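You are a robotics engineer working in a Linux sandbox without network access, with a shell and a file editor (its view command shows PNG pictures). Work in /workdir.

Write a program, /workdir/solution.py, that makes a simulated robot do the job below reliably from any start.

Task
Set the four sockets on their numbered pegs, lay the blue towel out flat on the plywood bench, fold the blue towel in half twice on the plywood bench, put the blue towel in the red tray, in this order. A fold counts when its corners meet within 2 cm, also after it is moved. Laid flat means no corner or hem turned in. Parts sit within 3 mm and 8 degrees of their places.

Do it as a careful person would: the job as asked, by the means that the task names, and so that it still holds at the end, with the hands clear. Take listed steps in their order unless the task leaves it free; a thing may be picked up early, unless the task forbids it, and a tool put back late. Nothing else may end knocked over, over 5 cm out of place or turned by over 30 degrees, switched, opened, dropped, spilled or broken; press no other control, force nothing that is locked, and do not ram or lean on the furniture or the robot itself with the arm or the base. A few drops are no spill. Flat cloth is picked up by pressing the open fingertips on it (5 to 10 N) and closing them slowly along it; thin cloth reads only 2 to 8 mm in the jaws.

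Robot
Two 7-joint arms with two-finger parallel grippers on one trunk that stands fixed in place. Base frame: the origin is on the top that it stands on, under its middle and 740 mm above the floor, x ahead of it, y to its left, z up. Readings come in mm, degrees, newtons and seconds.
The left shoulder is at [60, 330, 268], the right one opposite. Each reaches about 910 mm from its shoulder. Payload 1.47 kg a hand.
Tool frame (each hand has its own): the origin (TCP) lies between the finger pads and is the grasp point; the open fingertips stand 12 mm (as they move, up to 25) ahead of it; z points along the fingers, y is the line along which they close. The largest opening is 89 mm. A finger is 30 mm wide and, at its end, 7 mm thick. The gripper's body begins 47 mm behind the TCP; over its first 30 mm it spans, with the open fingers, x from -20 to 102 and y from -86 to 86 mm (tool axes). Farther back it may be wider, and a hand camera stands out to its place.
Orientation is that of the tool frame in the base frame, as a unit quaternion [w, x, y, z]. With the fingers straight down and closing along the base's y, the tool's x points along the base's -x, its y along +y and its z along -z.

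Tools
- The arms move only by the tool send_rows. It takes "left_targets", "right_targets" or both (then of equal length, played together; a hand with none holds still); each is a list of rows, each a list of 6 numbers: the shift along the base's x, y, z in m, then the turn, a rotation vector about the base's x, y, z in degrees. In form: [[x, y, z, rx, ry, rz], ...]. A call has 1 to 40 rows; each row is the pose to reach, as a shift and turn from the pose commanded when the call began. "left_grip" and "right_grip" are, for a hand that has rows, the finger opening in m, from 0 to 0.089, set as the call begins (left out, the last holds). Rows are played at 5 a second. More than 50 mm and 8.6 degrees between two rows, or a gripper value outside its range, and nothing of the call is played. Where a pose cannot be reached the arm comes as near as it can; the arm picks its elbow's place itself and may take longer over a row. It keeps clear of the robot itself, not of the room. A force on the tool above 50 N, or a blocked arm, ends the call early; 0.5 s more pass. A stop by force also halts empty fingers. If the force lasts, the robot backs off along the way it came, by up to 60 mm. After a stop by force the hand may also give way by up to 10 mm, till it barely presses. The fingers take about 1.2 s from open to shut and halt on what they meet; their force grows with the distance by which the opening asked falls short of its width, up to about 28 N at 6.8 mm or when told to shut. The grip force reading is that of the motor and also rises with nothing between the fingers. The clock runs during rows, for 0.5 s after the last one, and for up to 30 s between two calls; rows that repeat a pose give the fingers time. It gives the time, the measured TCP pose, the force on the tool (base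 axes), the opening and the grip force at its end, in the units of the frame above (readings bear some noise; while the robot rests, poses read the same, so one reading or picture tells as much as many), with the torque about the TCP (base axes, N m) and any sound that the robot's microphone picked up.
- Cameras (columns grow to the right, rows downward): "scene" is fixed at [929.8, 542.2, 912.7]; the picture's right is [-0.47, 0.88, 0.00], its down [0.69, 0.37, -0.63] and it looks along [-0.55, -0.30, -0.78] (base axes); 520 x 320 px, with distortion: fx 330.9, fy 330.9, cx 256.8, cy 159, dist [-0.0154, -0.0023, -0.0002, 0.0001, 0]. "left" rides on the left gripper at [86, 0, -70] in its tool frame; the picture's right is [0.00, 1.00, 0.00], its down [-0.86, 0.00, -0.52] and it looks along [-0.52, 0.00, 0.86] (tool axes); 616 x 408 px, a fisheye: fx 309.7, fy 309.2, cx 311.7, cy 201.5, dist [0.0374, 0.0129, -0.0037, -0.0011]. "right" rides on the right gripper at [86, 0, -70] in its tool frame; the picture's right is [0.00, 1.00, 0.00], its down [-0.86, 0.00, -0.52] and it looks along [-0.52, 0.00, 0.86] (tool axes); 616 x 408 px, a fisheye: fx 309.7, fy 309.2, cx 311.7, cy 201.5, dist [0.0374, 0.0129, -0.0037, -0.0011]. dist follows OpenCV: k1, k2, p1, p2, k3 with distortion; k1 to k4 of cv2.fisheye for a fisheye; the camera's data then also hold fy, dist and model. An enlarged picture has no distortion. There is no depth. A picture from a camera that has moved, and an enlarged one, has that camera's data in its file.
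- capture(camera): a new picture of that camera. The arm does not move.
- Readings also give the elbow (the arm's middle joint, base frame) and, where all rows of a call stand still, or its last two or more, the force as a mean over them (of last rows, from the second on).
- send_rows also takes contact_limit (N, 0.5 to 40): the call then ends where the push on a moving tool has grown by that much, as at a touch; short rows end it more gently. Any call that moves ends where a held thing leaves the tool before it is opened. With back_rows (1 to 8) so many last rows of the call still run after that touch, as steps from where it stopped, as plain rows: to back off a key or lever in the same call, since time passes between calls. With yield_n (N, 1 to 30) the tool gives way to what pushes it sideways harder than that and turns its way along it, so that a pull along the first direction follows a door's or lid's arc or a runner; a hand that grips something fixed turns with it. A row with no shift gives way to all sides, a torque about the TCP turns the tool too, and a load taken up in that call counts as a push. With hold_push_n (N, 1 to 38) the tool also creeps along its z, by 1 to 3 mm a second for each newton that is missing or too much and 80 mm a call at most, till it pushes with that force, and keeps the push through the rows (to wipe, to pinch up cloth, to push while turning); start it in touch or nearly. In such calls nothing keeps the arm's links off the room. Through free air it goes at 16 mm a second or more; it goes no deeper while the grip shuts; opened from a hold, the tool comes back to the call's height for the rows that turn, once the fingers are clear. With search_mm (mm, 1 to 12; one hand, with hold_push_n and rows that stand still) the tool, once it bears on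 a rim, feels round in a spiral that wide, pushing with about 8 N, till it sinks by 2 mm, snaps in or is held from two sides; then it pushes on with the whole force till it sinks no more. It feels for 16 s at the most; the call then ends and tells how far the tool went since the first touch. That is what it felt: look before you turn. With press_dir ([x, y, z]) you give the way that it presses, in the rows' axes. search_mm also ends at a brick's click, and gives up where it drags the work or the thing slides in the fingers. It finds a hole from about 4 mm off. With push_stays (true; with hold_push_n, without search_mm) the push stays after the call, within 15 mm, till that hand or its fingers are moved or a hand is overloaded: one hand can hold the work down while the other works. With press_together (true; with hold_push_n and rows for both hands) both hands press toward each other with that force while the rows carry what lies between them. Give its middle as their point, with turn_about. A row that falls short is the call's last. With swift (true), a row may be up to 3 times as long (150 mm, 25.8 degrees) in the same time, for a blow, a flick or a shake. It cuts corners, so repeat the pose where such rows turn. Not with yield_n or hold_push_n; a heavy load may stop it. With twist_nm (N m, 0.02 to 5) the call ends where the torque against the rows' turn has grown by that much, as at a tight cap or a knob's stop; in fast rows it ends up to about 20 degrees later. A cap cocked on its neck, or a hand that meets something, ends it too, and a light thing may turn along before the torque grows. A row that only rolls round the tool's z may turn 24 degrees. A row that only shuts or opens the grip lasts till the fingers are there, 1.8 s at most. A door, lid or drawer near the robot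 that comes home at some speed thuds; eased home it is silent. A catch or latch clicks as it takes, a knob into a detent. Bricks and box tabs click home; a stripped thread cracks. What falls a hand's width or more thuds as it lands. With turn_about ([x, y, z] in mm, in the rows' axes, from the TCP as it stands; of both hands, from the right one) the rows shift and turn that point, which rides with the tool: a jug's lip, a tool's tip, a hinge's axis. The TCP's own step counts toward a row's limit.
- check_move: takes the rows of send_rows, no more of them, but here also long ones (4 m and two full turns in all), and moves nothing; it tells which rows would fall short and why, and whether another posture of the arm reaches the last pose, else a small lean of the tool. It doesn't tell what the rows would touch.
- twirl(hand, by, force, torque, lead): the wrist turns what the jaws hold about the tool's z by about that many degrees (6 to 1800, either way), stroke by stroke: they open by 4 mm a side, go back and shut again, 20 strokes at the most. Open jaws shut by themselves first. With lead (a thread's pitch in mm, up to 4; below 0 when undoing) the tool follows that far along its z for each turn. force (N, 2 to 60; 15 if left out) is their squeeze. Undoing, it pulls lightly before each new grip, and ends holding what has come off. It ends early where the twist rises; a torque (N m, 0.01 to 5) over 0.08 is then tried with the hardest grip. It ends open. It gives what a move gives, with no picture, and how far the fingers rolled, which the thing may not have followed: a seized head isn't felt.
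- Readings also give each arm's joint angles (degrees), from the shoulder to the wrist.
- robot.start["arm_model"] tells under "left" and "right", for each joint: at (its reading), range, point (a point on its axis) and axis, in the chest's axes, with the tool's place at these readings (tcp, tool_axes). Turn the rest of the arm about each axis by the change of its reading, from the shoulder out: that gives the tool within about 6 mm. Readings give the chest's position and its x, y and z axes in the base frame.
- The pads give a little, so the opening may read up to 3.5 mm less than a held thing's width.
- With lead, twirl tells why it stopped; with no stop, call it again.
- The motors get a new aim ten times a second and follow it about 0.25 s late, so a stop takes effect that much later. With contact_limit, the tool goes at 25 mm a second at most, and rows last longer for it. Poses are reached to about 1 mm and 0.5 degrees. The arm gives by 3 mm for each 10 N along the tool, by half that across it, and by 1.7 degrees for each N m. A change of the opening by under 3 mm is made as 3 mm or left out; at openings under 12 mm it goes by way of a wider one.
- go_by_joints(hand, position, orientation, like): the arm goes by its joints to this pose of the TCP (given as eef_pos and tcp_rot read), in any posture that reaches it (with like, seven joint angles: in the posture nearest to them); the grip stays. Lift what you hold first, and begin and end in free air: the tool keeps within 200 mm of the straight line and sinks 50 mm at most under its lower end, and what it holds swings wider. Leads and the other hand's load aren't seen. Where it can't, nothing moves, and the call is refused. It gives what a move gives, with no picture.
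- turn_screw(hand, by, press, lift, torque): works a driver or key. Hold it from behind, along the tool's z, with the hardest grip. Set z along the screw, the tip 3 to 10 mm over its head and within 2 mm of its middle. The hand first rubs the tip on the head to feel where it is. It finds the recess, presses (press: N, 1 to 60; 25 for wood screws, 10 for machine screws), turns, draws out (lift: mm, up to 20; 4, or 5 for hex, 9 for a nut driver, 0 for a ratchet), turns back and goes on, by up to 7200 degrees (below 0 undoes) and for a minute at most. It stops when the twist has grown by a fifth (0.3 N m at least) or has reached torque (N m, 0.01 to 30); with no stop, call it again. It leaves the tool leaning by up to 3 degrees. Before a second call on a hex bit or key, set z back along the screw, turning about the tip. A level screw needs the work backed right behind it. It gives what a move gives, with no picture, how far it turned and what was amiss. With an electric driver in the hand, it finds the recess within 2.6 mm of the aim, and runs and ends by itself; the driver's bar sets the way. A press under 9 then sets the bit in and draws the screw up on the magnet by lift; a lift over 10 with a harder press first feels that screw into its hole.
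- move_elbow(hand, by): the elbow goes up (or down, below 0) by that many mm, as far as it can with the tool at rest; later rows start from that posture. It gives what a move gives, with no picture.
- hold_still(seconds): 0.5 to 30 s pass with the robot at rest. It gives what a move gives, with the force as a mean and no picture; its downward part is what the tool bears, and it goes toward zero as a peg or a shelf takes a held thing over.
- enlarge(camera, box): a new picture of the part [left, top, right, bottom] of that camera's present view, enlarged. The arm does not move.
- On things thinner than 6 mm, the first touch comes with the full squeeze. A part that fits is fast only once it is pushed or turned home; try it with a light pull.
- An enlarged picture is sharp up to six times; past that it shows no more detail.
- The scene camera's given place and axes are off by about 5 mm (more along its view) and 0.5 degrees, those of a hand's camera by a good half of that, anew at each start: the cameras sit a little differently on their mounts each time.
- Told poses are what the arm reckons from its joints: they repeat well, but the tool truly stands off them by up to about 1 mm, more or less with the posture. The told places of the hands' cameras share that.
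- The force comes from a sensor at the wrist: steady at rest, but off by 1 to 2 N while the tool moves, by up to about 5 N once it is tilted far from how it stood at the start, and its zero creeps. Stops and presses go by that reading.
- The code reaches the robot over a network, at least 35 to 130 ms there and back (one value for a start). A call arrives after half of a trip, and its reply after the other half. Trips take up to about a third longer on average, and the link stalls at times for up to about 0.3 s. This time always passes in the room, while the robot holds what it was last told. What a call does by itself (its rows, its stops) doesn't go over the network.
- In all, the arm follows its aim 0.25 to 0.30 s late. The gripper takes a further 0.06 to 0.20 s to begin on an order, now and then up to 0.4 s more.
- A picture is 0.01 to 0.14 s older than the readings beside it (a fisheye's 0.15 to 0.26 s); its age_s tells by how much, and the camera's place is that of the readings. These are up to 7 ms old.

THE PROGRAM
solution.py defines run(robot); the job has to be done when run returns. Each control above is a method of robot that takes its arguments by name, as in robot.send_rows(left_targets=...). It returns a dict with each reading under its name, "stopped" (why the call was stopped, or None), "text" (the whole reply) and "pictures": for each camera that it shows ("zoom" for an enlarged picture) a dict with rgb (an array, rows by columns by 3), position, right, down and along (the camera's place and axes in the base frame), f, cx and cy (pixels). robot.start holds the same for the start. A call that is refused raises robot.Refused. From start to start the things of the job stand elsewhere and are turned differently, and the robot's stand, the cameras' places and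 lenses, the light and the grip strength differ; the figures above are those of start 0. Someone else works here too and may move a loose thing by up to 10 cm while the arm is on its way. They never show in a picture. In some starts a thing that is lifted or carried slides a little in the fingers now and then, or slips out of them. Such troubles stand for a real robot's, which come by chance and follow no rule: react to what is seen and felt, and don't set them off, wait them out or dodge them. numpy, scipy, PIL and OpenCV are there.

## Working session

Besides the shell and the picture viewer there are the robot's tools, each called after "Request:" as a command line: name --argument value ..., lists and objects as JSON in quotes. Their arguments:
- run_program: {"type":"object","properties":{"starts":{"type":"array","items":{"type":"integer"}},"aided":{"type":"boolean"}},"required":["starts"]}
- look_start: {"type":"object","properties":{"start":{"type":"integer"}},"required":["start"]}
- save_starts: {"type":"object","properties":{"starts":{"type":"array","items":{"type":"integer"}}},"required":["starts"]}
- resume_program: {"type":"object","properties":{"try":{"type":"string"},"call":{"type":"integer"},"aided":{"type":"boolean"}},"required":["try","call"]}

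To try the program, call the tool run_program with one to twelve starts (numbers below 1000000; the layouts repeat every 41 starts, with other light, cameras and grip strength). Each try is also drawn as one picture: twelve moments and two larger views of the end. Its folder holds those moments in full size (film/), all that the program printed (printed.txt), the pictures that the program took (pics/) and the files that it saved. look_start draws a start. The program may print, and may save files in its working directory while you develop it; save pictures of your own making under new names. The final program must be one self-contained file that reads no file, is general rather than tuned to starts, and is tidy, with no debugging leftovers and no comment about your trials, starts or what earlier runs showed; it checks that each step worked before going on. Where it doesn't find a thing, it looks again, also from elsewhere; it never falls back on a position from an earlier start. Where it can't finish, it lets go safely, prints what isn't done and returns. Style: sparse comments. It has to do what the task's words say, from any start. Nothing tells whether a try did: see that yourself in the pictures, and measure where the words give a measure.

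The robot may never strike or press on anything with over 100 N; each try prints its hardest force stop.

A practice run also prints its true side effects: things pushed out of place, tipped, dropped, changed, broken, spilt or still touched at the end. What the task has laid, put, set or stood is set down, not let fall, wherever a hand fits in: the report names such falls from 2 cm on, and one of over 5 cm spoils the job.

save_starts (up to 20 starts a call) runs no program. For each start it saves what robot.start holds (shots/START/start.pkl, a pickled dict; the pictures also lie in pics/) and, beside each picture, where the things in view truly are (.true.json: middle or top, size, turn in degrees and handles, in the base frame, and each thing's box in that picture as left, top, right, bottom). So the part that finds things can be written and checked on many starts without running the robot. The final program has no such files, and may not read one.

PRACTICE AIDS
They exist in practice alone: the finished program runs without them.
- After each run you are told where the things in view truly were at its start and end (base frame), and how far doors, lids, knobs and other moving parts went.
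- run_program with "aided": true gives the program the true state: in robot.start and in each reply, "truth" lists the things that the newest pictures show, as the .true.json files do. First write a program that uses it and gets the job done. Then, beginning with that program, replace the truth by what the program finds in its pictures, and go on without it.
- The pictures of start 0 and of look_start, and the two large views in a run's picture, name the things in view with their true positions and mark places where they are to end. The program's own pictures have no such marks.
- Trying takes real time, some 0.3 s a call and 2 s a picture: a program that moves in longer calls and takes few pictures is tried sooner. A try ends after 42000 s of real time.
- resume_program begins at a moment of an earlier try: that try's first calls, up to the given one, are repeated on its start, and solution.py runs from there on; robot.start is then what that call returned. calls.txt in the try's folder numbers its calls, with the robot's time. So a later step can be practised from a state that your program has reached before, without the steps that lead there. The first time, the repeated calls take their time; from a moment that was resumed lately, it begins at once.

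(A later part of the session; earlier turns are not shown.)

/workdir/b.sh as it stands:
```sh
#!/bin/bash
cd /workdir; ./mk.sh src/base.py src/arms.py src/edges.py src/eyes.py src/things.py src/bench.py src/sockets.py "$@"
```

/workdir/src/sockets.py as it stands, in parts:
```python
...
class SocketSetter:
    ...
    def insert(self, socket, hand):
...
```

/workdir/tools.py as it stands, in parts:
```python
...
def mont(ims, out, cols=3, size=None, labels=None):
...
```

```bash
cd /workdir && cat src/bench.py src/sockets.py
```

```text
def fingertip(opening):
    return 25 - 13 * (opening / OPEN) ** 2.6


def hand_points(opening):
    """The hand's outside, in tool axes."""
    steps = ((0, 0), (7, 0), (7, 9), (13, 19), (13, 32), (23, 42), (38, 58))
    fingers = [(x, side * (opening / 2 + out), fingertip(opening) - back)
               for x in np.linspace(-15, 15, 5) for out, back in steps for side in (1, -1)]
    blocks = (((-20, 20), (-45, -15, 15, 45), (-47,)), ((-38, 38), (-45, -15, 15, 45), (-70, -100, -150, -210)),
              ((-72,), (-25, 0, 25), (-85, -105, -125)), ((55, 75, 102), (-18, 0, 18), (-52, -85)))
    return np.array(fingers + [p for block in blocks for p in itertools.product(*block)], float)


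class Bench:
    """What is known to stand on the bench, as seen from above."""

    def __init__(self):
        self.grid = Grid((350, 0), (600, 950), 5)
        self.rail, self.sockets = None, {}

    def votes(self, pictures, kind, z):
        """In how many pictures each cell at height z is of that kind."""
        points, total = self.grid.points(z), 0
        for picture in pictures:
            steep = np.linalg.norm(points[..., :2] - picture.pos[:2], axis=2) < 1.9 * (picture.pos[2] - z)
            total = total + steep * picture.sample(points, kind(picture).astype(np.float32))
        return total

    def draw(self, pictures):
        wood = self.votes(pictures, woody, 0) > 0.6
        self.wood = ndimage.binary_opening(wood, np.ones((3, 3)))
        self.cloth = self.largest((self.votes(pictures, clothy, 10) > 0.6) & ~wood)
        self.tray = self.largest((self.votes(pictures, lambda p: dyed(p, 0), 15) > 0.6) & ~wood)
        self.relief = ndimage.grey_dilation(np.maximum(55.0 * self.cloth, 30.0 * self.tray), 3)

    def largest(self, mask):
        """The largest broad patch that lies within the plywood's outline."""
        hull = cv2.convexHull(cv2.findNonZero(self.wood.astype(np.uint8)))
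        inside = cv2.fillConvexPoly(np.zeros(mask.shape, np.uint8), hull, 1) > 0
        labels, count = ndimage.label(ndimage.binary_opening(mask & inside, np.ones((5, 5))))
        return ndimage.binary_fill_holes(labels == 1 + np.argmax(np.bincount(labels.ravel(), minlength=2)[1:]))

    def lookup(self, raster, xy):
        cells = np.clip(np.rint(self.grid.cells(xy)).astype(int), 0, np.array(raster.shape[::-1]) - 1)
        return raster[cells[..., 1], cells[..., 0]]

    def height(self, xy, without=None, margin=2.0):
        top = np.maximum(self.lookup(self.relief, xy), RAIL_TOP * (self.rail.gap(xy) < margin))
        discs = [(self.rail.peg(k), 7, PEG_TOP) for k in range(4)] + [(np.zeros(2), 50, 125)]
        for k, socket in self.sockets.items():
            if k != without:
                z = socket.middle[2] + (LENGTH / 2 if socket.tilt < 30 else socket.radius)
                discs += [(socket.middle[:2] + d * socket.axis[:2], socket.radius + 0.5, z) for d in (-14, 0, 14)]
        centres, radii, heights = (np.array(v) for v in zip(*discs))
        inside = ((xy[..., None, :] - centres) ** 2).sum(-1) < (radii + margin) ** 2
        return np.maximum(top, (inside * heights).max(-1))

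    def candidates(self, pictures, k):
        """Where the k-th socket may be, likeliest first."""
        spots = []
        ring = 38 * np.array([toward(a) for a in range(0, 360, 20)])
        for picture in pictures:
            for xy, area, _ in marks(picture, k, 10):
                if (dist(xy, self.rail.tag(k)) > 16 and self.lookup(self.wood, xy + ring).mean() > 0.25
                        and not self.lookup(self.tray, xy)):
                    weight = min(area, 150) * (0.1 if self.lookup(self.cloth, xy) else 1)
                    spots.append((xy - 0.6 * RADII[k] * unit(picture.pos[:2] - xy), weight))
        found = []
        while spots:
            support = [sum(w for b, w in spots if dist(a, b) < 20) for a, _ in spots]
            middle = spots[int(np.argmax(support))][0]
            near = [spot for spot in spots if dist(spot[0], middle) < 20]
            found.append(np.average([xy for xy, _ in near], 0, [w for _, w in near]))
            spots = [spot for spot in spots if dist(spot[0], middle) > 35]
        return found

    def clearing(self, k, near):
        """Open places on the bench, roomy and close ones first."""
        cells = self.grid.points()[::6, ::6, :2].reshape(-1, 2)
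        filled = ndimage.binary_closing(self.wood, np.ones((11, 11)))
        room = self.lookup(ndimage.distance_transform_edt(filled) * self.grid.step, cells)
        room = np.minimum(room, self.rail.gap(cells))
        for j, socket in self.sockets.items():
            if j != k:
                room = np.minimum(room, np.linalg.norm(cells - socket.middle[:2], axis=1) - 20)
        worth = 5 * np.minimum(room, 80) - np.linalg.norm(cells - near, axis=1)
        places = []
        for i in np.argsort(-worth):
            if room[i] > 45 and len(places) < 6 and all(dist(cells[i], p) > 70 for p in places):
                places.append(cells[i])
        return places
TRAVEL = 170.0
GRIP_Z = 36.0
PITCHES = (0, -12, -24, -34, 14)
# Where a hand stands (x, y, z, yaw) to see the bench; the right hand's is the mirror image.
VIEWS = ((330, 520, 400, -90), (480, 220, 360, 0), (330, 260, 400, 90))
MORE_VIEWS = ((420, 200, 260, -70), (300, 150, 230, 0), (520, 330, 300, 50), (240, 570, 260, 90))


class Worker:
    def __init__(self, robot):
        self.arms = Arms(robot)
        self.eyes = Eyes(self.arms)
        self.bench = Bench()
        self.done = []

    def side(self, hand):
        return 1 if hand == "left" else -1

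    def go(self, hand, goal, grip=None):
        self.arms.withdraw(hand, 110)
        self.arms.move(hand, *self.arms.way(hand, goal, TRAVEL), grip=grip)

    def rest(self, hand):
        return pose((200, 620 * self.side(hand)), 300, 60 * self.side(hand))

    def park(self, hand):
        arms = self.arms
        if dist(arms.aim[hand], self.rest(hand)) > 5:
            try:
                self.go(hand, self.rest(hand))
            except Trouble:
                self.go(hand, pose((350, 300 * self.side(hand)), 250, 0))
                self.go(hand, self.rest(hand))

    def survey(self, views):
        arms, shots = self.arms, {h: [] for h in HANDS}
        for x, y, z, yaw in views:
            ways = {}
            for hand in HANDS:
                xy = (x, y * self.side(hand))
                goal = pose(xy, z, yaw * self.side(hand), 12 * arms.outward(hand, xy))
                ways[hand] = [arms.here(hand, z=max(arms.aim[hand][2], 230)), goal]
            arms.attempt(ways, grips={h: OPEN for h in HANDS})
            for hand in HANDS:
                shots[hand].append(self.eyes.take(hand))
        for hand in HANDS:
            if hand not in self.eyes.error:
                self.eyes.learn(hand, shots[hand])
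        return [self.eyes.develop(hand, shot) for hand in HANDS for shot in shots[hand]]


class SocketSetter:
    def __init__(self, worker):
        self.worker, self.arms, self.eyes, self.bench = worker, worker.arms, worker.eyes, worker.bench
        self.seated = set()
        self.busy = None
        self.spoilt, self.missing = [], []

    def set_all(self):
        bench = self.bench
        pictures = self.worker.survey(VIEWS)
        bench.rail = Rail.spot(pictures)
        if bench.rail is None:
            pictures += self.worker.survey(MORE_VIEWS)
            bench.rail = Rail.spot(pictures)
        if bench.rail is None:
            raise Trouble("the pegs were not found")
        bench.draw(pictures)
        self.pictures = pictures
        for k in range(4):
            for xy in bench.candidates(pictures, k)[:1]:
                bench.sockets[k] = Socket(k, at(xy, 0))
        self.measure_rail()
        order = sorted(range(4), key=lambda k: -dist(bench.sockets[k].foot[:2], bench.rail.middle) if k in bench.sockets else 0)
        for k in 12 * order:
            if k not in self.seated and self.missing.count(k) < 2:
                try:
                    self.step(k)
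                except Trouble:
                    self.busy = None
        if len(self.seated) < 4:
            raise Trouble("not on its peg: socket " + ", ".join(str(SIZES[k]) for k in range(4) if k not in self.seated))

    def step(self, k):
        """Finds the socket and brings it one move nearer to its peg."""
        socket = self.locate(k)
        if socket is None:
            self.missing.append(k)
            return
        self.bench.sockets[k] = socket
        if self.sits(socket):
            self.seated.add(k)
            return
        lying = socket.tilt > 45
        for moves in (self.standing_up, self.rolling_out) if lying else (self.onto_peg, self.passing_on):
            plan = self.choose(socket, moves(socket))
            if plan:
                self.transfer(socket, *plan, to_peg=moves == self.onto_peg)
                return

    def sits(self, socket):
        return (dist(socket.foot[:2], self.bench.rail.peg(socket.k)) < 3.5 and socket.tilt < 5
                and abs(socket.foot[2] - RAIL_TOP) < 2.5)

    def use(self, hand):
        self.worker.park(other(hand))
        self.busy = hand

    def switching(self, hand):
        return 0.8 if self.busy == other(hand) else 0.0

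    def look_from(self, xy, z, then=None, opening=OPEN):
        """Brings a hand over xy, best one that also reaches the next place."""
        arms, options = self.arms, []
        for hand in HANDS:
            onward = 0 if then is None else min(
                [9.0] + [arms.strain(hand, pitched(then, 48, arms.azimuth(hand, then), p)) for p in PITCHES])
            own = []
            for turn, pitch, back in itertools.product(range(-120, 121, 30), PITCHES[:4], (0, 40)):
                yaw = arms.azimuth(hand, xy) + turn
                p = pitched(xy + back * toward(yaw), z, yaw, pitch)
                cost = min(arms.strain(hand, pitched(xy, GRIP_Z, yaw, pitch)), 20) + arms.strain(hand, p) / 4
                if cost < math.inf:
                    cost += onward + self.switching(hand) + self.crowding(p, opening) + back / 20
                    own.append((cost + abs(yaw - arms.aim[hand][3]) / 400, hand, p))
            options += sorted(own, key=lambda o: o[0])[:6]
        for cost, hand, p in sorted(options, key=lambda o: o[0]):
            if cost < math.inf:
                self.use(hand)
                way = arms.way(hand, p, self.hop(hand, p))
                if arms.possible({hand: way}) and not arms.attempt({hand: way}, grips={hand: opening}):
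                    return hand
        return None

    def measure_rail(self):
        bench = self.bench
        for k in (1.5, 0.5, 2.5):
            hand = self.look_from(bench.rail.peg(k), 190)
            if hand:
                picture = self.eyes.zoom(hand, at(bench.rail.middle, RAIL_TOP), 115)
                guess = Rail.spot([picture]) or bench.rail
                rail, matched = guess.refined(picture, range(4), (5, 3, 1.5, 0.8), (9, 9, 5, 1))
                if matched >= 4:
                    bench.rail = rail
                    return

    def locate(self, k):
        bench, tried = self.bench, []
        last = bench.sockets[k].middle[:2] if k in bench.sockets else None

        def places():
            if last is not None:
                yield last
                hand = self.look_from(last, 280)
                if hand:
                    yield from bench.candidates([self.eyes.look(hand)], k)[:2]
            for views in (VIEWS[1:], MORE_VIEWS):
                self.busy = None
                yield from bench.candidates(self.worker.survey(views), k)[:3]

        for xy in places():
            for _ in range(2):
                hand = self.look_from(xy, 115, bench.rail.peg(k), 2 * RADII[k] + 14)
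                socket = hand and Socket.find(self.eyes.zoom(hand, at(xy, 15), 48), k, xy)
                if not socket:
                    break
                if dist(socket.middle[:2], xy) < 22:
                    return socket
                xy = socket.middle[:2]
        return None

    def crowding(self, p, opening, without=None):
        """A cost for coming near things; without bound where the hand would touch them."""
        points = p[:3] + tool_rot(p).apply(hand_points(opening))
        if (points[:, 2] - self.bench.height(points[:, :2], without)).min() < 1.5:
            return math.inf
        snug = (points[:, 2] < self.bench.height(points[:, :2], without, 9) + 8).mean()
        return 15 * snug + 6 * sum(dist(p, old) < 20 for old in self.spoilt)

    def yaws(self, hand, xy, yaw, period):
        easy = self.arms.easy_yaw(hand, xy, yaw, period)
        return [easy + n * period for n in range(-int(150 / period + 0.5), int(150 / period + 0.5) + 1)]

    def onto_peg(self, socket):
        rail = self.bench.rail
        peg = rail.peg(socket.k)
        for hand, pitch in itertools.product(HANDS, PITCHES):
            z = GRIP_Z + abs(pitch) / 12
            for yaw in self.yaws(hand, socket.foot, socket.yaw(), 15):
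                ends = self.yaws(hand, peg, yaw + rail.yaw - socket.yaw(), 90)
                yield (hand, pitched(socket.foot, socket.foot[2] + z, yaw, pitch), 2 * socket.radius, 14,
                       [pitched(peg, RAIL_TOP + z, end, pitch) for end in ends])

    def passing_on(self, socket):
        """To a place that the other hand reaches as well."""
        places = self.bench.clearing(socket.k, np.array([300.0, 0.0]))
        for hand, pitch in itertools.product(HANDS, PITCHES + (-40, 28)):
            z = GRIP_Z + abs(pitch) / 12
            for yaw, spare in itertools.product(self.yaws(hand, socket.foot, 0, 15), (14, 6)):
                yield (hand, pitched(socket.foot, socket.foot[2] + z, yaw, pitch), 2 * socket.radius, spare,
                       [pitched(xy, z, self.arms.azimuth(hand, xy), pitch) for xy in places[:3]])

    def standing_up(self, socket):
        """Taken aslant by its sides and swung through a quarter turn."""
        floor = max(0, socket.middle[2] - socket.radius)
        for hand, (turn, pitch, after) in itertools.product(HANDS, ((0, -30, 60), (180, 60, -30))):
            afar = self.arms.shoulder[hand][:2] + 470 * self.arms.outward(hand, socket.middle)
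            places = self.bench.clearing(socket.k, socket.middle[:2])[:3] + self.bench.clearing(socket.k, afar)[:4]
            z = floor + 3 + 24 * math.cos(math.radians(pitch)) + 15 * abs(math.sin(math.radians(pitch)))
            yaw = self.arms.easy_yaw(hand, socket.middle, heading(socket.axis) + turn)
            grasp = pitched(socket.foot + 33 * socket.axis, z, yaw, pitch)
            ends = [pitched(xy + math.copysign(z - socket.middle[2], turn - 1) * toward(end), 33, end, after)
                    for xy in places for end in self.yaws(hand, xy, 0, 45)]
            yield hand, grasp, 2 * socket.radius, 14, ends

    def rolling_out(self, socket):
        """Taken from above by its sides or its ends and laid where it can be stood up."""
        places = self.bench.clearing(socket.k, socket.middle[:2] + [40, 0])
        floor = max(0, socket.middle[2] - socket.radius)
        for hand, turn, pitch in itertools.product(HANDS, (0, 90, 180, 270), (0, -15)):
            yaw = self.arms.easy_yaw(hand, socket.middle, heading(socket.axis) + turn)
            for shift, spare in itertools.product((0, -7, 7, -13, 13) + (() if turn % 180 else (-21, 21)), (12, 6)):
                xy = socket.middle[:2] + (shift - 24 * math.sin(math.radians(pitch))) * toward(yaw)
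                z = 27.5 + abs(pitch) / 5
                ends = [pitched(p, z, self.arms.easy_yaw(hand, p, self.arms.azimuth(hand, p) + turn + a), pitch)
                        for p in places[:4] if dist(p, xy) > 30 for a in (-60, 0, 60)]
                yield hand, pitched(xy, floor + z, yaw, pitch), LENGTH if turn % 180 else 2 * socket.radius, spare, ends

    def carry_way(self, socket, hand, grasp, end, width, over):
        """From the grasp to just over the end, no higher than it takes to clear what stands between."""
        arms, rot = self.arms, tool_rot(grasp)
        skin = [socket.foot + d * socket.axis + socket.rot.apply(at(socket.radius * toward(a), 0))
                for a in range(0, 360, 30) for d in (0, LENGTH / 2, LENGTH)]
        points = np.r_[hand_points(width), rot.inv().apply(skin - grasp[:3])]
        level = arms.way(hand, end, 999, grasp)[:-1]
        path = level[:1]
        for a, b in zip(level, level[1:]):
            legs = math.ceil(max(dist(a[:2], b[:2]) / 30, (abs(b[3] - a[3]) + dist(a[4:], b[4:])) / 8.3, 1))
            path += list(np.linspace(a, b, 3 * legs + 1)[1:])
        heights = []
        for p in path:
            spots, margin = tool_rot(p).apply(points), min(8, 2 + min(dist(p[:2], q[:2]) for q in (grasp, end)) / 3)
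            heights.append(10 + (self.bench.height(p[:2] + spots[:, :2], socket.k, margin) - spots[:, 2]).max())
        heights = ndimage.maximum_filter1d(heights, 7)[::3]
        heights[0], heights[-1] = max(heights[0], grasp[2] + 8), max(heights[-1], end[2] + over)
        heights = np.minimum(np.maximum.accumulate(heights), np.maximum.accumulate(heights[::-1])[::-1])
        return [raised(p, z - p[2]) for p, z in zip(path[::3], heights)] + [raised(end, over)]

    def choose(self, socket, moves):
        arms, options, known = self.arms, [], {}

        def cost(hand, p, opening):
            key = (hand, opening, *np.round(p, 1))
            if key not in known:
                known[key] = arms.strain(hand, p)
                if known[key] < math.inf:
                    known[key] += self.crowding(p, opening, socket.k)
            return known[key]

        for hand, grasp, width, spare, ends in moves:
            first = cost(hand, grasp, width + spare) + self.switching(hand) + abs(grasp[3] - arms.aim[hand][3]) / 400
            first += 6 / spare + dist(grasp[:2], socket.middle[:2]) / 20
            for end in ends if first < math.inf else ():
                total = first + cost(hand, end, width + 8) + abs(end[3] - grasp[3]) / 300 + dist(end[:2], grasp[:2]) / 400
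                if total < math.inf:
                    options.append((total, hand, grasp, width, spare, end))
        refused = set()
        for _, hand, grasp, width, spare, end in sorted(options, key=lambda o: o[0]):
            keys = (hand, *np.round(grasp)), (hand, *np.round(end))
            if len(refused) > 24:
                break
            if refused.isdisjoint(keys):
                self.use(hand)
                way = arms.way(hand, grasp, self.hop(hand, grasp)) + [raised(grasp, z) for z in (6, 12, 20)]
                if not arms.possible({hand: way}):
                    refused.add(keys[0])
                elif not arms.possible({hand: way + self.carry_way(socket, hand, grasp, end, width, 20) + [end]}):
                    refused.add(keys[1])
                else:
                    return hand, grasp, width, spare, end
        return None

    def hop(self, hand, goal):
        return 115 if dist(self.arms.aim[hand][:2], goal[:2]) < 60 else TRAVEL

    def transfer(self, socket, hand, grasp, width, spare, end, to_peg):
        arms, k = self.arms, socket.k
        peg = self.bench.rail.peg(k)
        self.spoilt.append(grasp)
        arms.move(hand, *arms.way(hand, raised(grasp, 30), self.hop(hand, grasp)), grip=width + spare)
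        if not arms.attempt({hand: [grasp]}, contact_limit=8) or arms.pos(hand)[2] < grasp[2] + 3:
            arms.grip(hand, 0)
        if abs(arms.width(hand) - width) < 3:
            grasp = arms.aim[hand]
            try:
                arms.follow({hand: self.carry_way(socket, hand, grasp, end, width, 40 if to_peg else 8)}, speed=150)
                if to_peg:
                    self.insert(self.moved(socket, grasp, arms.aim[hand]), hand)
                else:
                    self.set_down(hand, end)
            except Trouble:
                if arms.width(hand) > width - 4:
                    self.put_back(self.moved(socket, grasp, arms.aim[hand]), hand, grasp, width)
            socket = self.moved(socket, grasp, arms.aim[hand])
            self.bench.sockets[k] = socket if arms.width(hand) > width - 4 else Socket(k, at(socket.middle, 0))
        arms.grip(hand, max(arms.width(hand), width) + 8)
        arms.withdraw(hand, 115)
        if to_peg and dist(socket.foot[:2], peg) < 8:
            picture = self.eyes.zoom(hand, at(peg, 30), 40)
            seen, mark = Socket(k, at(peg, RAIL_TOP)).fitted(picture, (2.5, 1.2, 0.6), (3, 3, 2), (2, 2, 0.01))
            if mark > 0.55 and self.sits(seen):
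                self.bench.sockets[k] = seen
                self.seated.add(k)

    def moved(self, socket, old, new):
        return socket.carried(tool_rot(new) * tool_rot(old).inv(), old[:3], new[:3])

    def set_down(self, hand, end):
        self.arms.attempt({hand: [raised(end, -4)]}, contact_limit=3)

    def put_back(self, socket, hand, place, width):
        arms = self.arms
        if dist(arms.aim[hand][:2], place[:2]) > 5:
            arms.attempt({hand: self.carry_way(socket, hand, arms.aim[hand], place, width, 8)}, speed=150)
        self.set_down(hand, arms.here(hand, z=place[2]))

    def held(self, socket, hand, picture):
        """Its pose in the fingers, where it may have slid or tipped."""
        rot, tcp = self.arms.rot(hand), self.arms.pos(hand)
        jaws = rot.apply([0, 1, 0])
        socket = Socket(socket.k, socket.foot - ((socket.foot - tcp) @ jaws) * jaws, socket.rot)
        best, mark = socket.refined(picture, (1.5, 0.8, 0.5), (0.8, 0.8, 0.5), (0.7, 0.7, 0.01))
        patches = [m[2] for m in marks(picture, socket.k, socket.foot[2] + 10) if dist(m[0], socket.foot[:2]) < 30]
        for tip, drop in itertools.product((0, -7, 7, -15, 15, -25, 25), (0, 6, 12)) if patches else ():
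            if mark > 0.8:
                break
            guess = socket.carried(Rotation.from_rotvec(tip * jaws, degrees=True), socket.middle, socket.middle - drop * UP)
            guess = guess.band_match(picture, max(patches, key=len))[0]
            guess, score = guess.refined(picture, (3, 1.5, 0.8, 0.5), (4, 4, 4), (5, 5, 0.01))
            if score > mark + 0.03:
                best, mark = guess, score
        return best if mark > 0.5 else socket

    def insert(self, socket, hand):
        arms, bench, k = self.arms, self.bench, socket.k
        over = arms.aim[hand]
        for _ in range(2):
            picture = self.eyes.zoom(hand, (socket.middle + at(bench.rail.peg(k), RAIL_TOP)) / 2, 55)
            socket = self.held(socket, hand, picture)
            bare = [j for j in range(4) if j not in self.seated]
            rail, matched = bench.rail.refined(picture, bare, (2.5, 1.2, 0.6), (3, 3, 0.4, 0.7))
            if matched:
                bench.rail = rail
            upright = Rotation.align_vectors([UP], [socket.axis])[0]
            spin = wrap(bench.rail.yaw - heading((upright * socket.rot).apply([1, 0, 0])), 90)
            turn = Rotation.from_euler("z", spin, degrees=True) * upright
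            now = arms.aim[hand]
            home = at(bench.rail.peg(k), RAIL_TOP + bench.rail.lift) + turn.apply(now[:3] - socket.foot)
            home = pose_of(home, turn * tool_rot(now), now[3])
            arms.move(hand, raised(home, 36), raised(home, 18), speed=80)
            arms.attempt({hand: [raised(home, -4)]}, contact_limit=12)
            if arms.pos(hand)[2] > home[2] + 2 and arms.width(hand) > 15:
                arms.send({hand: [arms.aim[hand]] * 3}, hold_push_n=14, search_mm=4, press_dir=[0, 0, -1])
            if arms.pos(hand)[2] < home[2] + 2.5 or arms.width(hand) < 15:
                return
            arms.move(hand, arms.here(hand, z=over[2]), over, speed=80)
            socket = self.moved(socket, now, over)
        raise Trouble("the socket does not go on")
```

```bash
cd /workdir && cat src/dbg.py exp/prim.py exp/e11.py exp/e12.py exp/e13.py exp/e14.py lib.py tools.py; ls runs
```

```text
import pickle, time
np.set_printoptions(suppress=True, precision=1, linewidth=250)
_n = [0]
_log = open("log.txt", "a")
def log(*a):
    print(*a, file=_log, flush=True)
def keep(name, obj):
    _n[0] += 1
    if isinstance(obj, Picture):
        obj = obj.data
    pickle.dump(obj, open(f"{_n[0]:03d}_{name}.pkl", "wb"))
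def truth(A, word):
    return [t for t in A.now.get("truth", []) if word in t["name"]]
def brief(A, hand, tag=""):
    log(tag, hand[0], "t", A.now["t"], A.pos(hand), A.aim[hand][3:].round(), "F", A.force(hand), "w", A.width(hand), A.now[hand+"_grip_force"], "q", A.joints(hand).round().astype(int), "ez", A.now[hand+"_elbow"][2])
def towel_truth(A, tag=""):
    for t in truth(A, "towel"):
        log(tag, "towel", np.array(t["own_corners"]).astype(int).tolist(), t["lies_open"], t["top_z"])
def snap(A, centre=(380, 120, 50), half=330, name="s"):
    if not hasattr(A, "scene0"):
        A.scene0 = Picture(A.robot.start["pictures"]["scene"]) if "scene" in A.robot.start.get("pictures", {}) else Picture(A.robot.capture(camera="scene")["pictures"]["scene"])
    p = A.scene0
    uv = p.project(np.array(centre, float)); r = half * p.f[0] / dist(centre, p.pos)
    z = A.note(A.robot.enlarge(camera="scene", box=[int(k) for k in (max(0, uv[0]-r), max(0, uv[1]-r), min(p.w, uv[0]+r), min(p.h, uv[1]+r))]))
    towel_truth(A, name)
    return z
def corners(A):
    return np.array(truth(A, "towel")[0]["own_corners"])
def bench_xy(A, u, v):
    b = [t for t in A.robot.start["truth"] if "bench" in t["name"]][0]
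    e = toward(b["yaw"])
    return np.array(b["top"][:2]) + u*e + v*across(e)
_take = Eyes.take
def _keep_take(self, hand, box=None):
    P = _take(self, hand, box); A = self.arms
    keep(hand + ("_zoom" if box else ""), dict(P.data, truth=A.now.get("truth"), tcp=A.pos(hand), aim=A.aim[hand].copy(), hand=hand, width=A.width(hand), t=A.now["t"], error=self.error.get(hand), wood=self.wood.get(hand)))
    return P
Eyes.take = _keep_take
def _fmt(v):
    if isinstance(v, Socket): return f"S{v.k}({v.foot.round(1)} tilt {v.tilt:.1f} yaw {v.yaw():.1f})"
    if isinstance(v, Rail): return f"Rail({v.middle.round(1)} {v.yaw:.1f} {v.lift:.1f})"
    if isinstance(v, (Picture,)): return "P"
    if isinstance(v, np.ndarray): return str(v.round(1)) if v.size < 13 else "arr"
    if isinstance(v, (list, tuple)): return "(" + ", ".join(_fmt(x) for x in v[:8]) + ")"
    if isinstance(v, dict): return "{" + ", ".join(f"{k}: {_fmt(x)}" for k, x in v.items()) + "}"
    if isinstance(v, float): return f"{v:.2f}"
    return str(v)[:110] if isinstance(v, (str, int, bool, np.generic, type(None))) else type(v).__name__
_A = []
def trace(cls, *names, args=True):
    for name in names:
        def wrap_(f, name=name):
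            def g(*a, **k):
                t0 = time.process_time()
                r = f(*a, **k)
                log(f"[{_A[0].now['t'] if _A else 0} #{_n[0]} cpu{time.process_time()-t0:.1f}] {name}", _fmt(a[1:]) if args else "", "->", _fmt(r))
                return r
            return g
        f = cls.__dict__[name]
        setattr(cls, name, staticmethod(wrap_(f.__func__)) if isinstance(f, staticmethod) else wrap_(f))
_init = Arms.__init__
def _init2(self, robot):
    _A.append(self); _init(self, robot)
    self.robot = _Spy(robot)
_why = [""]
class _Spy:
    def __init__(self, robot): self._r = robot
    def __getattr__(self, k): return getattr(self._r, k)
    def check_move(self, **k):
        r = self._r.check_move(**k); t = r["text"]; _why[0] = t[t.find("(") + 1:][:70].replace("\n", " "); return r
Arms.__init__ = _init2
_send = Arms.send
def _send2(self, tracks, grips=None, **o):
    r = _send(self, tracks, grips, **o)
    if r or o or grips:
        for h in tracks: brief(self, h, f"   {'HALT ' + r[:150] if r else ''} {grips or ''} {o or ''}")
    for h in tracks:
        if self.now[h + "_elbow"][2] < 330: log("LOW ELBOW", h, self.now[h + "_elbow"], self.joints(h))
    return r
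Arms.send = _send2
_possible = Arms.possible
def _possible2(self, ways):
    r = _possible(self, ways)
    if not r: log("   impossible", {h: _fmt(w[-1]) for h, w in ways.items()}, _why[0])
    return r
Arms.possible = _possible2
trace(SocketSetter, "choose", "held", "look_from", "locate")
trace(Socket, "find"); trace(Rail, "refined", args=False)
L, R = HANDS
def pinch(A, h, xy, cdir, opening=40, yaw=None, push=7, z0=130):
    if yaw is None: yaw = A.easy_yaw(h, xy, cdir + 90, 180)
    z = max(A.pos(h)[2], z0)
    A.move(h, A.here(h, z=z), pose(xy, z0, yaw), pose(xy, 45, yaw), grip=opening)
    A.attempt({h: [pose(xy, 20, yaw)]}, contact_limit=4)
    A.grip(h, 0, rows=2, hold_push_n=push)
    A.grip(h, 0)
def pinch2(A, spots, opening=40, push=7, z0=100):
    """spots: hand -> (xy, yaw)"""
    A.follow({h: [A.here(h, z=max(A.aim[h][2], z0)), pose(xy, z0, yaw), pose(xy, 38, yaw)] for h, (xy, yaw) in spots.items()}, grips={h: opening for h in spots})
    for h, (xy, yaw) in spots.items():
        A.attempt({h: [pose(xy, 20, yaw)]}, contact_limit=4)
        A.grip(h, 0, rows=2, hold_push_n=push)
    A.grip(list(spots), 0)
def taut(A, most=60, limit=2.5):
    e = unit(A.aim[L][:2] - A.aim[R][:2])
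    r = A.attempt({L: [A.here(L, A.aim[L][:2] + e * most / 2)], R: [A.here(R, A.aim[R][:2] - e * most / 2)]}, contact_limit=limit)
    log("span", round(dist(A.pos(L), A.pos(R))), A.force(L), A.force(R), A.width(L), A.width(R), bool(r))
def both(A, mid, e, span, z, yaws=None):
    return {h: A.reaching(h, mid + s * e * span / 2, z, None if yaws is None else yaws[h]) for h, s in ((L, 1), (R, -1))}
def shift2(A, moves, speed=150):
    A.follow({h: [A.reaching(h, A.aim[h][:2] + d, z) for d, z in moves] for h in HANDS}, speed=speed)
def overhead(A, h, xy, z=400, yaw=None, name="top"):
    if yaw is None: yaw = A.azimuth(h, xy)
    p = pose(xy, z, yaw, 22 * toward(yaw))
    p[:2] -= tool_rot(p).apply([86, 0, -70])[:2] - 30 * toward(yaw)
    A.move(h, A.here(h, z=max(200, A.aim[h][2])), p, grip=OPEN)
    shot(A, h, name)
def shot(A, h, name="", point=None, half=80):
    A.wait(0.5)
    if point is None:
        r = A.note(A.robot.capture(camera=h)); d = r["pictures"][h]
    else:
        rot = A.rot(h); view = Picture(dict(rgb=np.zeros((408, 616, 3)), position=A.pos(h) + rot.apply(CAMERA_AT), right=rot.apply(CAMERA_AXES[0]), down=rot.apply(CAMERA_AXES[1]), along=rot.apply(CAMERA_AXES[2]), f=309.7, cx=311.7, cy=201.5, model="fisheye", dist=[0.0374, 0.0129, -0.0037, -0.0011]))
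        reach = min(max(30, half * 310 / dist(point, view.pos)), 200)
        u, v = np.clip(view.project(point), reach, [616 - reach, 408 - reach])
        d = A.note(A.robot.enlarge(camera=h, box=[int(k) for k in (u - reach, v - reach, u + reach, v + reach)]))["pictures"]["zoom"]
    keep(name, dict(d, truth=A.now.get("truth"), hand=h)); towel_truth(A, name)
def tip_pose(xy, z, yaw, pitch):
    """Fingertip's lowest edge over xy."""
    s, c = math.sin(math.radians(pitch)), math.cos(math.radians(pitch))
    return pitched(np.asarray(xy) - (24 * s - math.copysign(8, s) * c * (pitch != 0)) * toward(yaw), z + 24 * c + 15 * abs(s), yaw, pitch)
def pinch3(A, spots, opening=40, push=7, z0=80):
    """spots: hand -> (xy, yaw, pitch)"""
    A.follow({h: [A.reaching(h, A.aim[h], max(A.aim[h][2], z0 + 24)), tip_pose(xy, z0, yaw, p), tip_pose(xy, 14, yaw, p)] for h, (xy, yaw, p) in spots.items()}, grips={h: opening for h in spots})
    for h, (xy, yaw, p) in spots.items():
        A.attempt({h: [tip_pose(xy, -5, yaw, p)]}, contact_limit=4)
        A.grip(h, 0, rows=2, hold_push_n=push, press_dir=[0, 0, -1]); brief(A, h, "pinched")
def inward(C, i):
    return unit(unit(C[(i + 1) % 4, :2] - C[i, :2]) + unit(C[(i + 3) % 4, :2] - C[i, :2]))
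def close_up(A, h, xy, name="c", yaw=None):
    yaw = A.azimuth(h, xy) if yaw is None else yaw
    p = A.reaching(h, xy, 120, yaw)
    A.move(h, A.reaching(h, A.aim[h], max(120, A.aim[h][2])), p); shot(A, h, name, at(xy, 3), 55)
def tz(A, h, tag):
    A.note(A.robot.capture(camera=h)); towel_truth(A, tag)
def run(robot):
    W = Worker(robot)
    try:
        SocketSetter(W).set_all()
    except Trouble as e:
        log("TROUBLE", e); print("TROUBLE", e)
    log("END", W.arms.now["t"])
def run(robot):
    A = Arms(robot); h = "right" if A.pos("right")[1] > 0 else "left"
    p = A.aim[h]; log(h, p, A.now["left_elbow"], A.now["right_elbow"], A.pos(other(h)))
    def chk(name, poses):
        r = robot.check_move(**{h + "_targets": A.rows(h, poses)})
        log(name, r["text"][:420].replace("\n", " | "))
    for name, d in (("up", UP), ("down", -UP), ("+x", [1, 0, 0]), ("-x", [-1, 0, 0]), ("+y", [0, 1, 0]), ("-y", [0, -1, 0])):
        chk(name, [p + np.r_[np.array(d) * k, 0, 0, 0] for k in (10, 40, 80)])
    for by in (60, -120):
        r = robot.move_elbow(hand=h, by=by); A.note(r); log("elbow", by, r["stopped"], A.now[h + "_elbow"], A.joints(h), r["text"][-300:].replace("\n", " | "))
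        chk("up", [raised(p, k) for k in (10, 40, 80)])
        chk("-x", [p + [-k, 0, 0, 0, 0, 0] for k in (10, 40, 80)])
def run(robot):
    W = Worker(robot); A = W.arms
    view = lambda z=100: snap(A, (320, 0, z), 360)
    A.move(L, A.here(L, z=250), pose((330, 430), 300, 0))
    A.move(R, A.reaching(R, (260, -160), 150), A.reaching(R, (340, -30), 450, 40), A.reaching(R, (340, 160), 540, 40)); A.wait(1); view(250)
    A.move(R, A.reaching(R, (340, 100), 500), A.reaching(R, (340, -240), 200), speed=150); view()
    C = corners(A); j = int(np.argmax(C[:, 1])); k = (j + 2) % 4
    d = unit(A.pos(R)[:2] - C[j, :2])
    overhead(A, L, (340, 30))
    pinch(A, L, C[j, :2] + 18 * d, heading(d))
    e = np.array([0, 1.0])
    g = both(A, np.array([500, 0.]), e, 430, 290)
    A.follow({h: [A.here(h, z=max(150, A.aim[h][2])), g[h]] for h in HANDS}, speed=150)
    taut(A, 120); view(150)
    shift2(A, [(np.array([-30, 0]), 250), (np.array([-280, 0]), 40)]); view()
    A.grip(L, 40); A.move(L, A.here(L, z=130)); overhead(A, L, (330, 60))
    C = corners(A); far = np.linalg.norm(C[:, :2] - C[k, :2], axis=1); log(far)
    i = min(((j + 1) % 4, (j + 3) % 4), key=lambda i: abs(far[i] - 435))
    d = unit(unit(C[(i + 1) % 4, :2] - C[i, :2]) + unit(C[(i + 3) % 4, :2] - C[i, :2]))
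    pinch(A, L, C[i, :2] + 18 * d, heading(d))
    g = both(A, np.array([550, 0.]), e, 360, 320)
    A.follow({h: [A.reaching(h, A.aim[h], 150), g[h]] for h in HANDS}, speed=150)
    taut(A, 80); view(150)
    shift2(A, [(np.array([-30, 0]), 280), (np.array([-345, 0]), 35)]); view()
    A.grip(HANDS, 40); A.follow({h: [A.reaching(h, A.aim[h], 150)] for h in HANDS})
    A.move(R, pose((330, -400), 250, 0)); overhead(A, L, (330, 30))
def run(robot):
    W = Worker(robot); A = W.arms
    A.move(L, pose((330, 230), 250, -30)); snap(A, (320, 0, 100), 360); C = corners(A)
    # iron corner 3: press closed fingers inside, open
    d = inward(C, 3); yaw = A.easy_yaw(R, C[3], heading(d) + 90, 180); xy = C[3, :2] + 18 * d
    A.move(R, pose(xy, 150, yaw), pose(xy, 45, yaw), grip=0)
    A.attempt({R: [pose(xy, 20, yaw)]}, contact_limit=4); A.grip(R, 0, rows=4, hold_push_n=8)
    A.move(R, pose(xy, 110, yaw)); shot(A, R, "pressed", at(xy, 0), 50)
    A.move(R, pose(xy, 40, yaw)); A.attempt({R: [pose(xy, 20, yaw)]}, contact_limit=4); A.grip(R, 45, rows=3, hold_push_n=6)
    A.move(R, pose(xy, 110, yaw)); shot(A, R, "spread", at(xy, 0), 50)
    a = unit(C[2, :2] - C[3, :2]); b = across(a)
    for n, (s, opening, inside, to) in enumerate(((110, 40, 18, 0), (200, 40, 18, 5), (290, 26, 11, 0))):
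        h = R if s < 230 else L
        if n == 2: A.move(R, pose((330, -400), 250, 0))
        xy = C[3, :2] + [10, 0] + s * a + inside * b; yaw = A.easy_yaw(h, xy, heading(a), 180)
        A.move(h, pose(xy, 110, yaw), pose(xy, 38, yaw), grip=opening)
        A.attempt({h: [pose(xy, 20, yaw)]}, contact_limit=4); A.grip(h, to, rows=2, hold_push_n=7); brief(A, h, "pinch")
        A.move(h, pose(xy, 75, yaw)); shot(A, h, "held", A.pos(h) - [0, 0, 20], 40); brief(A, h, "up"); A.wait(4)
        A.move(h, pose(xy, 29, yaw)); A.grip(h, opening); A.move(h, pose(xy, 100, yaw)); shot(A, h, "after", at(xy, 0), 50)
import sys,pickle,json,glob,os,time
for _f in os.environ.get('MODS','base arms edges eyes things bench sockets cloth towel').split():
    if os.path.exists(f'/workdir/src/{_f}.py'): exec(compile(open(f'/workdir/src/{_f}.py').read(),f'/workdir/src/{_f}.py','exec'))
from tools import *
np.set_printoptions(suppress=True,precision=2,linewidth=220)
def load(f):
    d=pickle.load(open(f,'rb')); return Picture(d)
def survey(folder,n=6):
    Ps=[load(f) for f in sorted(glob.glob(folder+'/*.pkl'))[:n]]
    E=Eyes(None)
    for h in HANDS: E.learn(h,[P for P in Ps if P.data['hand']==h])
    T={}
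    for P in Ps:
        for t in P.data['truth'] or []: T[t['name']+('t' if 'top' in t else '')]=t
    return E,[E.develop(P.data['hand'],P) for P in Ps],T
def dev(f):
    P=load(f); E=Eyes(None); h=P.data['hand']; E.error[h]=P.data['error']; E.wood[h]=P.data['wood']; return E.develop(h,P)
NAMES=[n+' millimetre socket' for n in ('thirteen','seventeen','nineteen','twenty-four')]
def true_pegs(T):
    b=T['plywood bencht']; e=toward(b['yaw']); return np.array([np.array(b['top'][:2])-402*e+(-140+(k-1.5)*52)*across(e) for k in range(4)])
import cv2, numpy as np, glob, pickle, sys, os
def mont(ims, out, cols=3, size=None, labels=None):
    ims=[cv2.imread(i) if isinstance(i,str) else i for i in ims]
    ims=[cv2.cvtColor(i,cv2.COLOR_GRAY2BGR) if i.ndim==2 else i for i in ims]
    if size: ims=[cv2.resize(i,None,fx=size/max(i.shape[:2]),fy=size/max(i.shape[:2]),interpolation=cv2.INTER_AREA if size<max(i.shape[:2]) else cv2.INTER_CUBIC) for i in ims]
    H=max(i.shape[0] for i in ims); W=max(i.shape[1] for i in ims)
    rows=(len(ims)+cols-1)//cols
    M=np.zeros((rows*H,cols*W,3),np.uint8)
    for k,i in enumerate(ims):
        i=np.ascontiguousarray(i).copy()
        if labels: cv2.putText(i,str(labels[k]),(3,14),0,0.45,(0,255,255),1)
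        M[k//cols*H:k//cols*H+i.shape[0],k%cols*W:k%cols*W+i.shape[1]]=i
    cv2.imwrite(out,M)
def bgr(rgb): return np.ascontiguousarray(rgb[...,::-1])
if __name__=='__main__':
    out,cols,size=sys.argv[1],int(sys.argv[2]),int(sys.argv[3])
    mont(sys.argv[4:],out,cols,size,[os.path.basename(f)[:-4] for f in sys.argv[4:]])
002_start1
005_start0
006_start0
007_start0
008_start0
009_start1
009_start12
009_start4
010_start1
010_start12
010_start4
011_start1
012_start1
013_start13
014_start13
014_start54
014_start95
015_start1
015_start12
015_start13
015_start17
015_start18
015_start2
015_start21
015_start30
015_start38
015_start39
015_start6
015_start7
016_start13
017_start1
017_start13
017_start17
017_start2
017_start6
017_start7
018_start7
019_start7
020_start2
021_start1
022_start1
022_start12
022_start17
022_start2
022_start21
022_start24
022_start30
022_start7
023_start17
024_start17
025_start17
026_start17
027_start17
028_start17
```

```bash
cd /workdir && ./b.sh src/dbg.py exp/e11.py && ls shots | head -60 | tr '\n' ' '; ls shots/0; python3 - <<'E'
import glob,json
import sys; sys.path.insert(0,'.')
from tools import *
ims=[];lab=[]
for s in [0,1,2,6,13,17,3,4,5]:
    f=glob.glob(f'shots/{s}/pics/*scene*.png') or glob.glob(f'shots/{s}/*scene*.png')
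    ims.append(f[0]); lab.append(s)
mont(ims,'tmp/m.png',3,520,lab)
E
```

```text
0 1 10 11 12 13 14 15 16 17 18 19 2 20 21 22 23 24 25 26 27 28 29 3 30 31 32 33 34 35 36 37 38 39 4 40 41 42 43 5 6 7 8 82 9 pics
start.pkl
```

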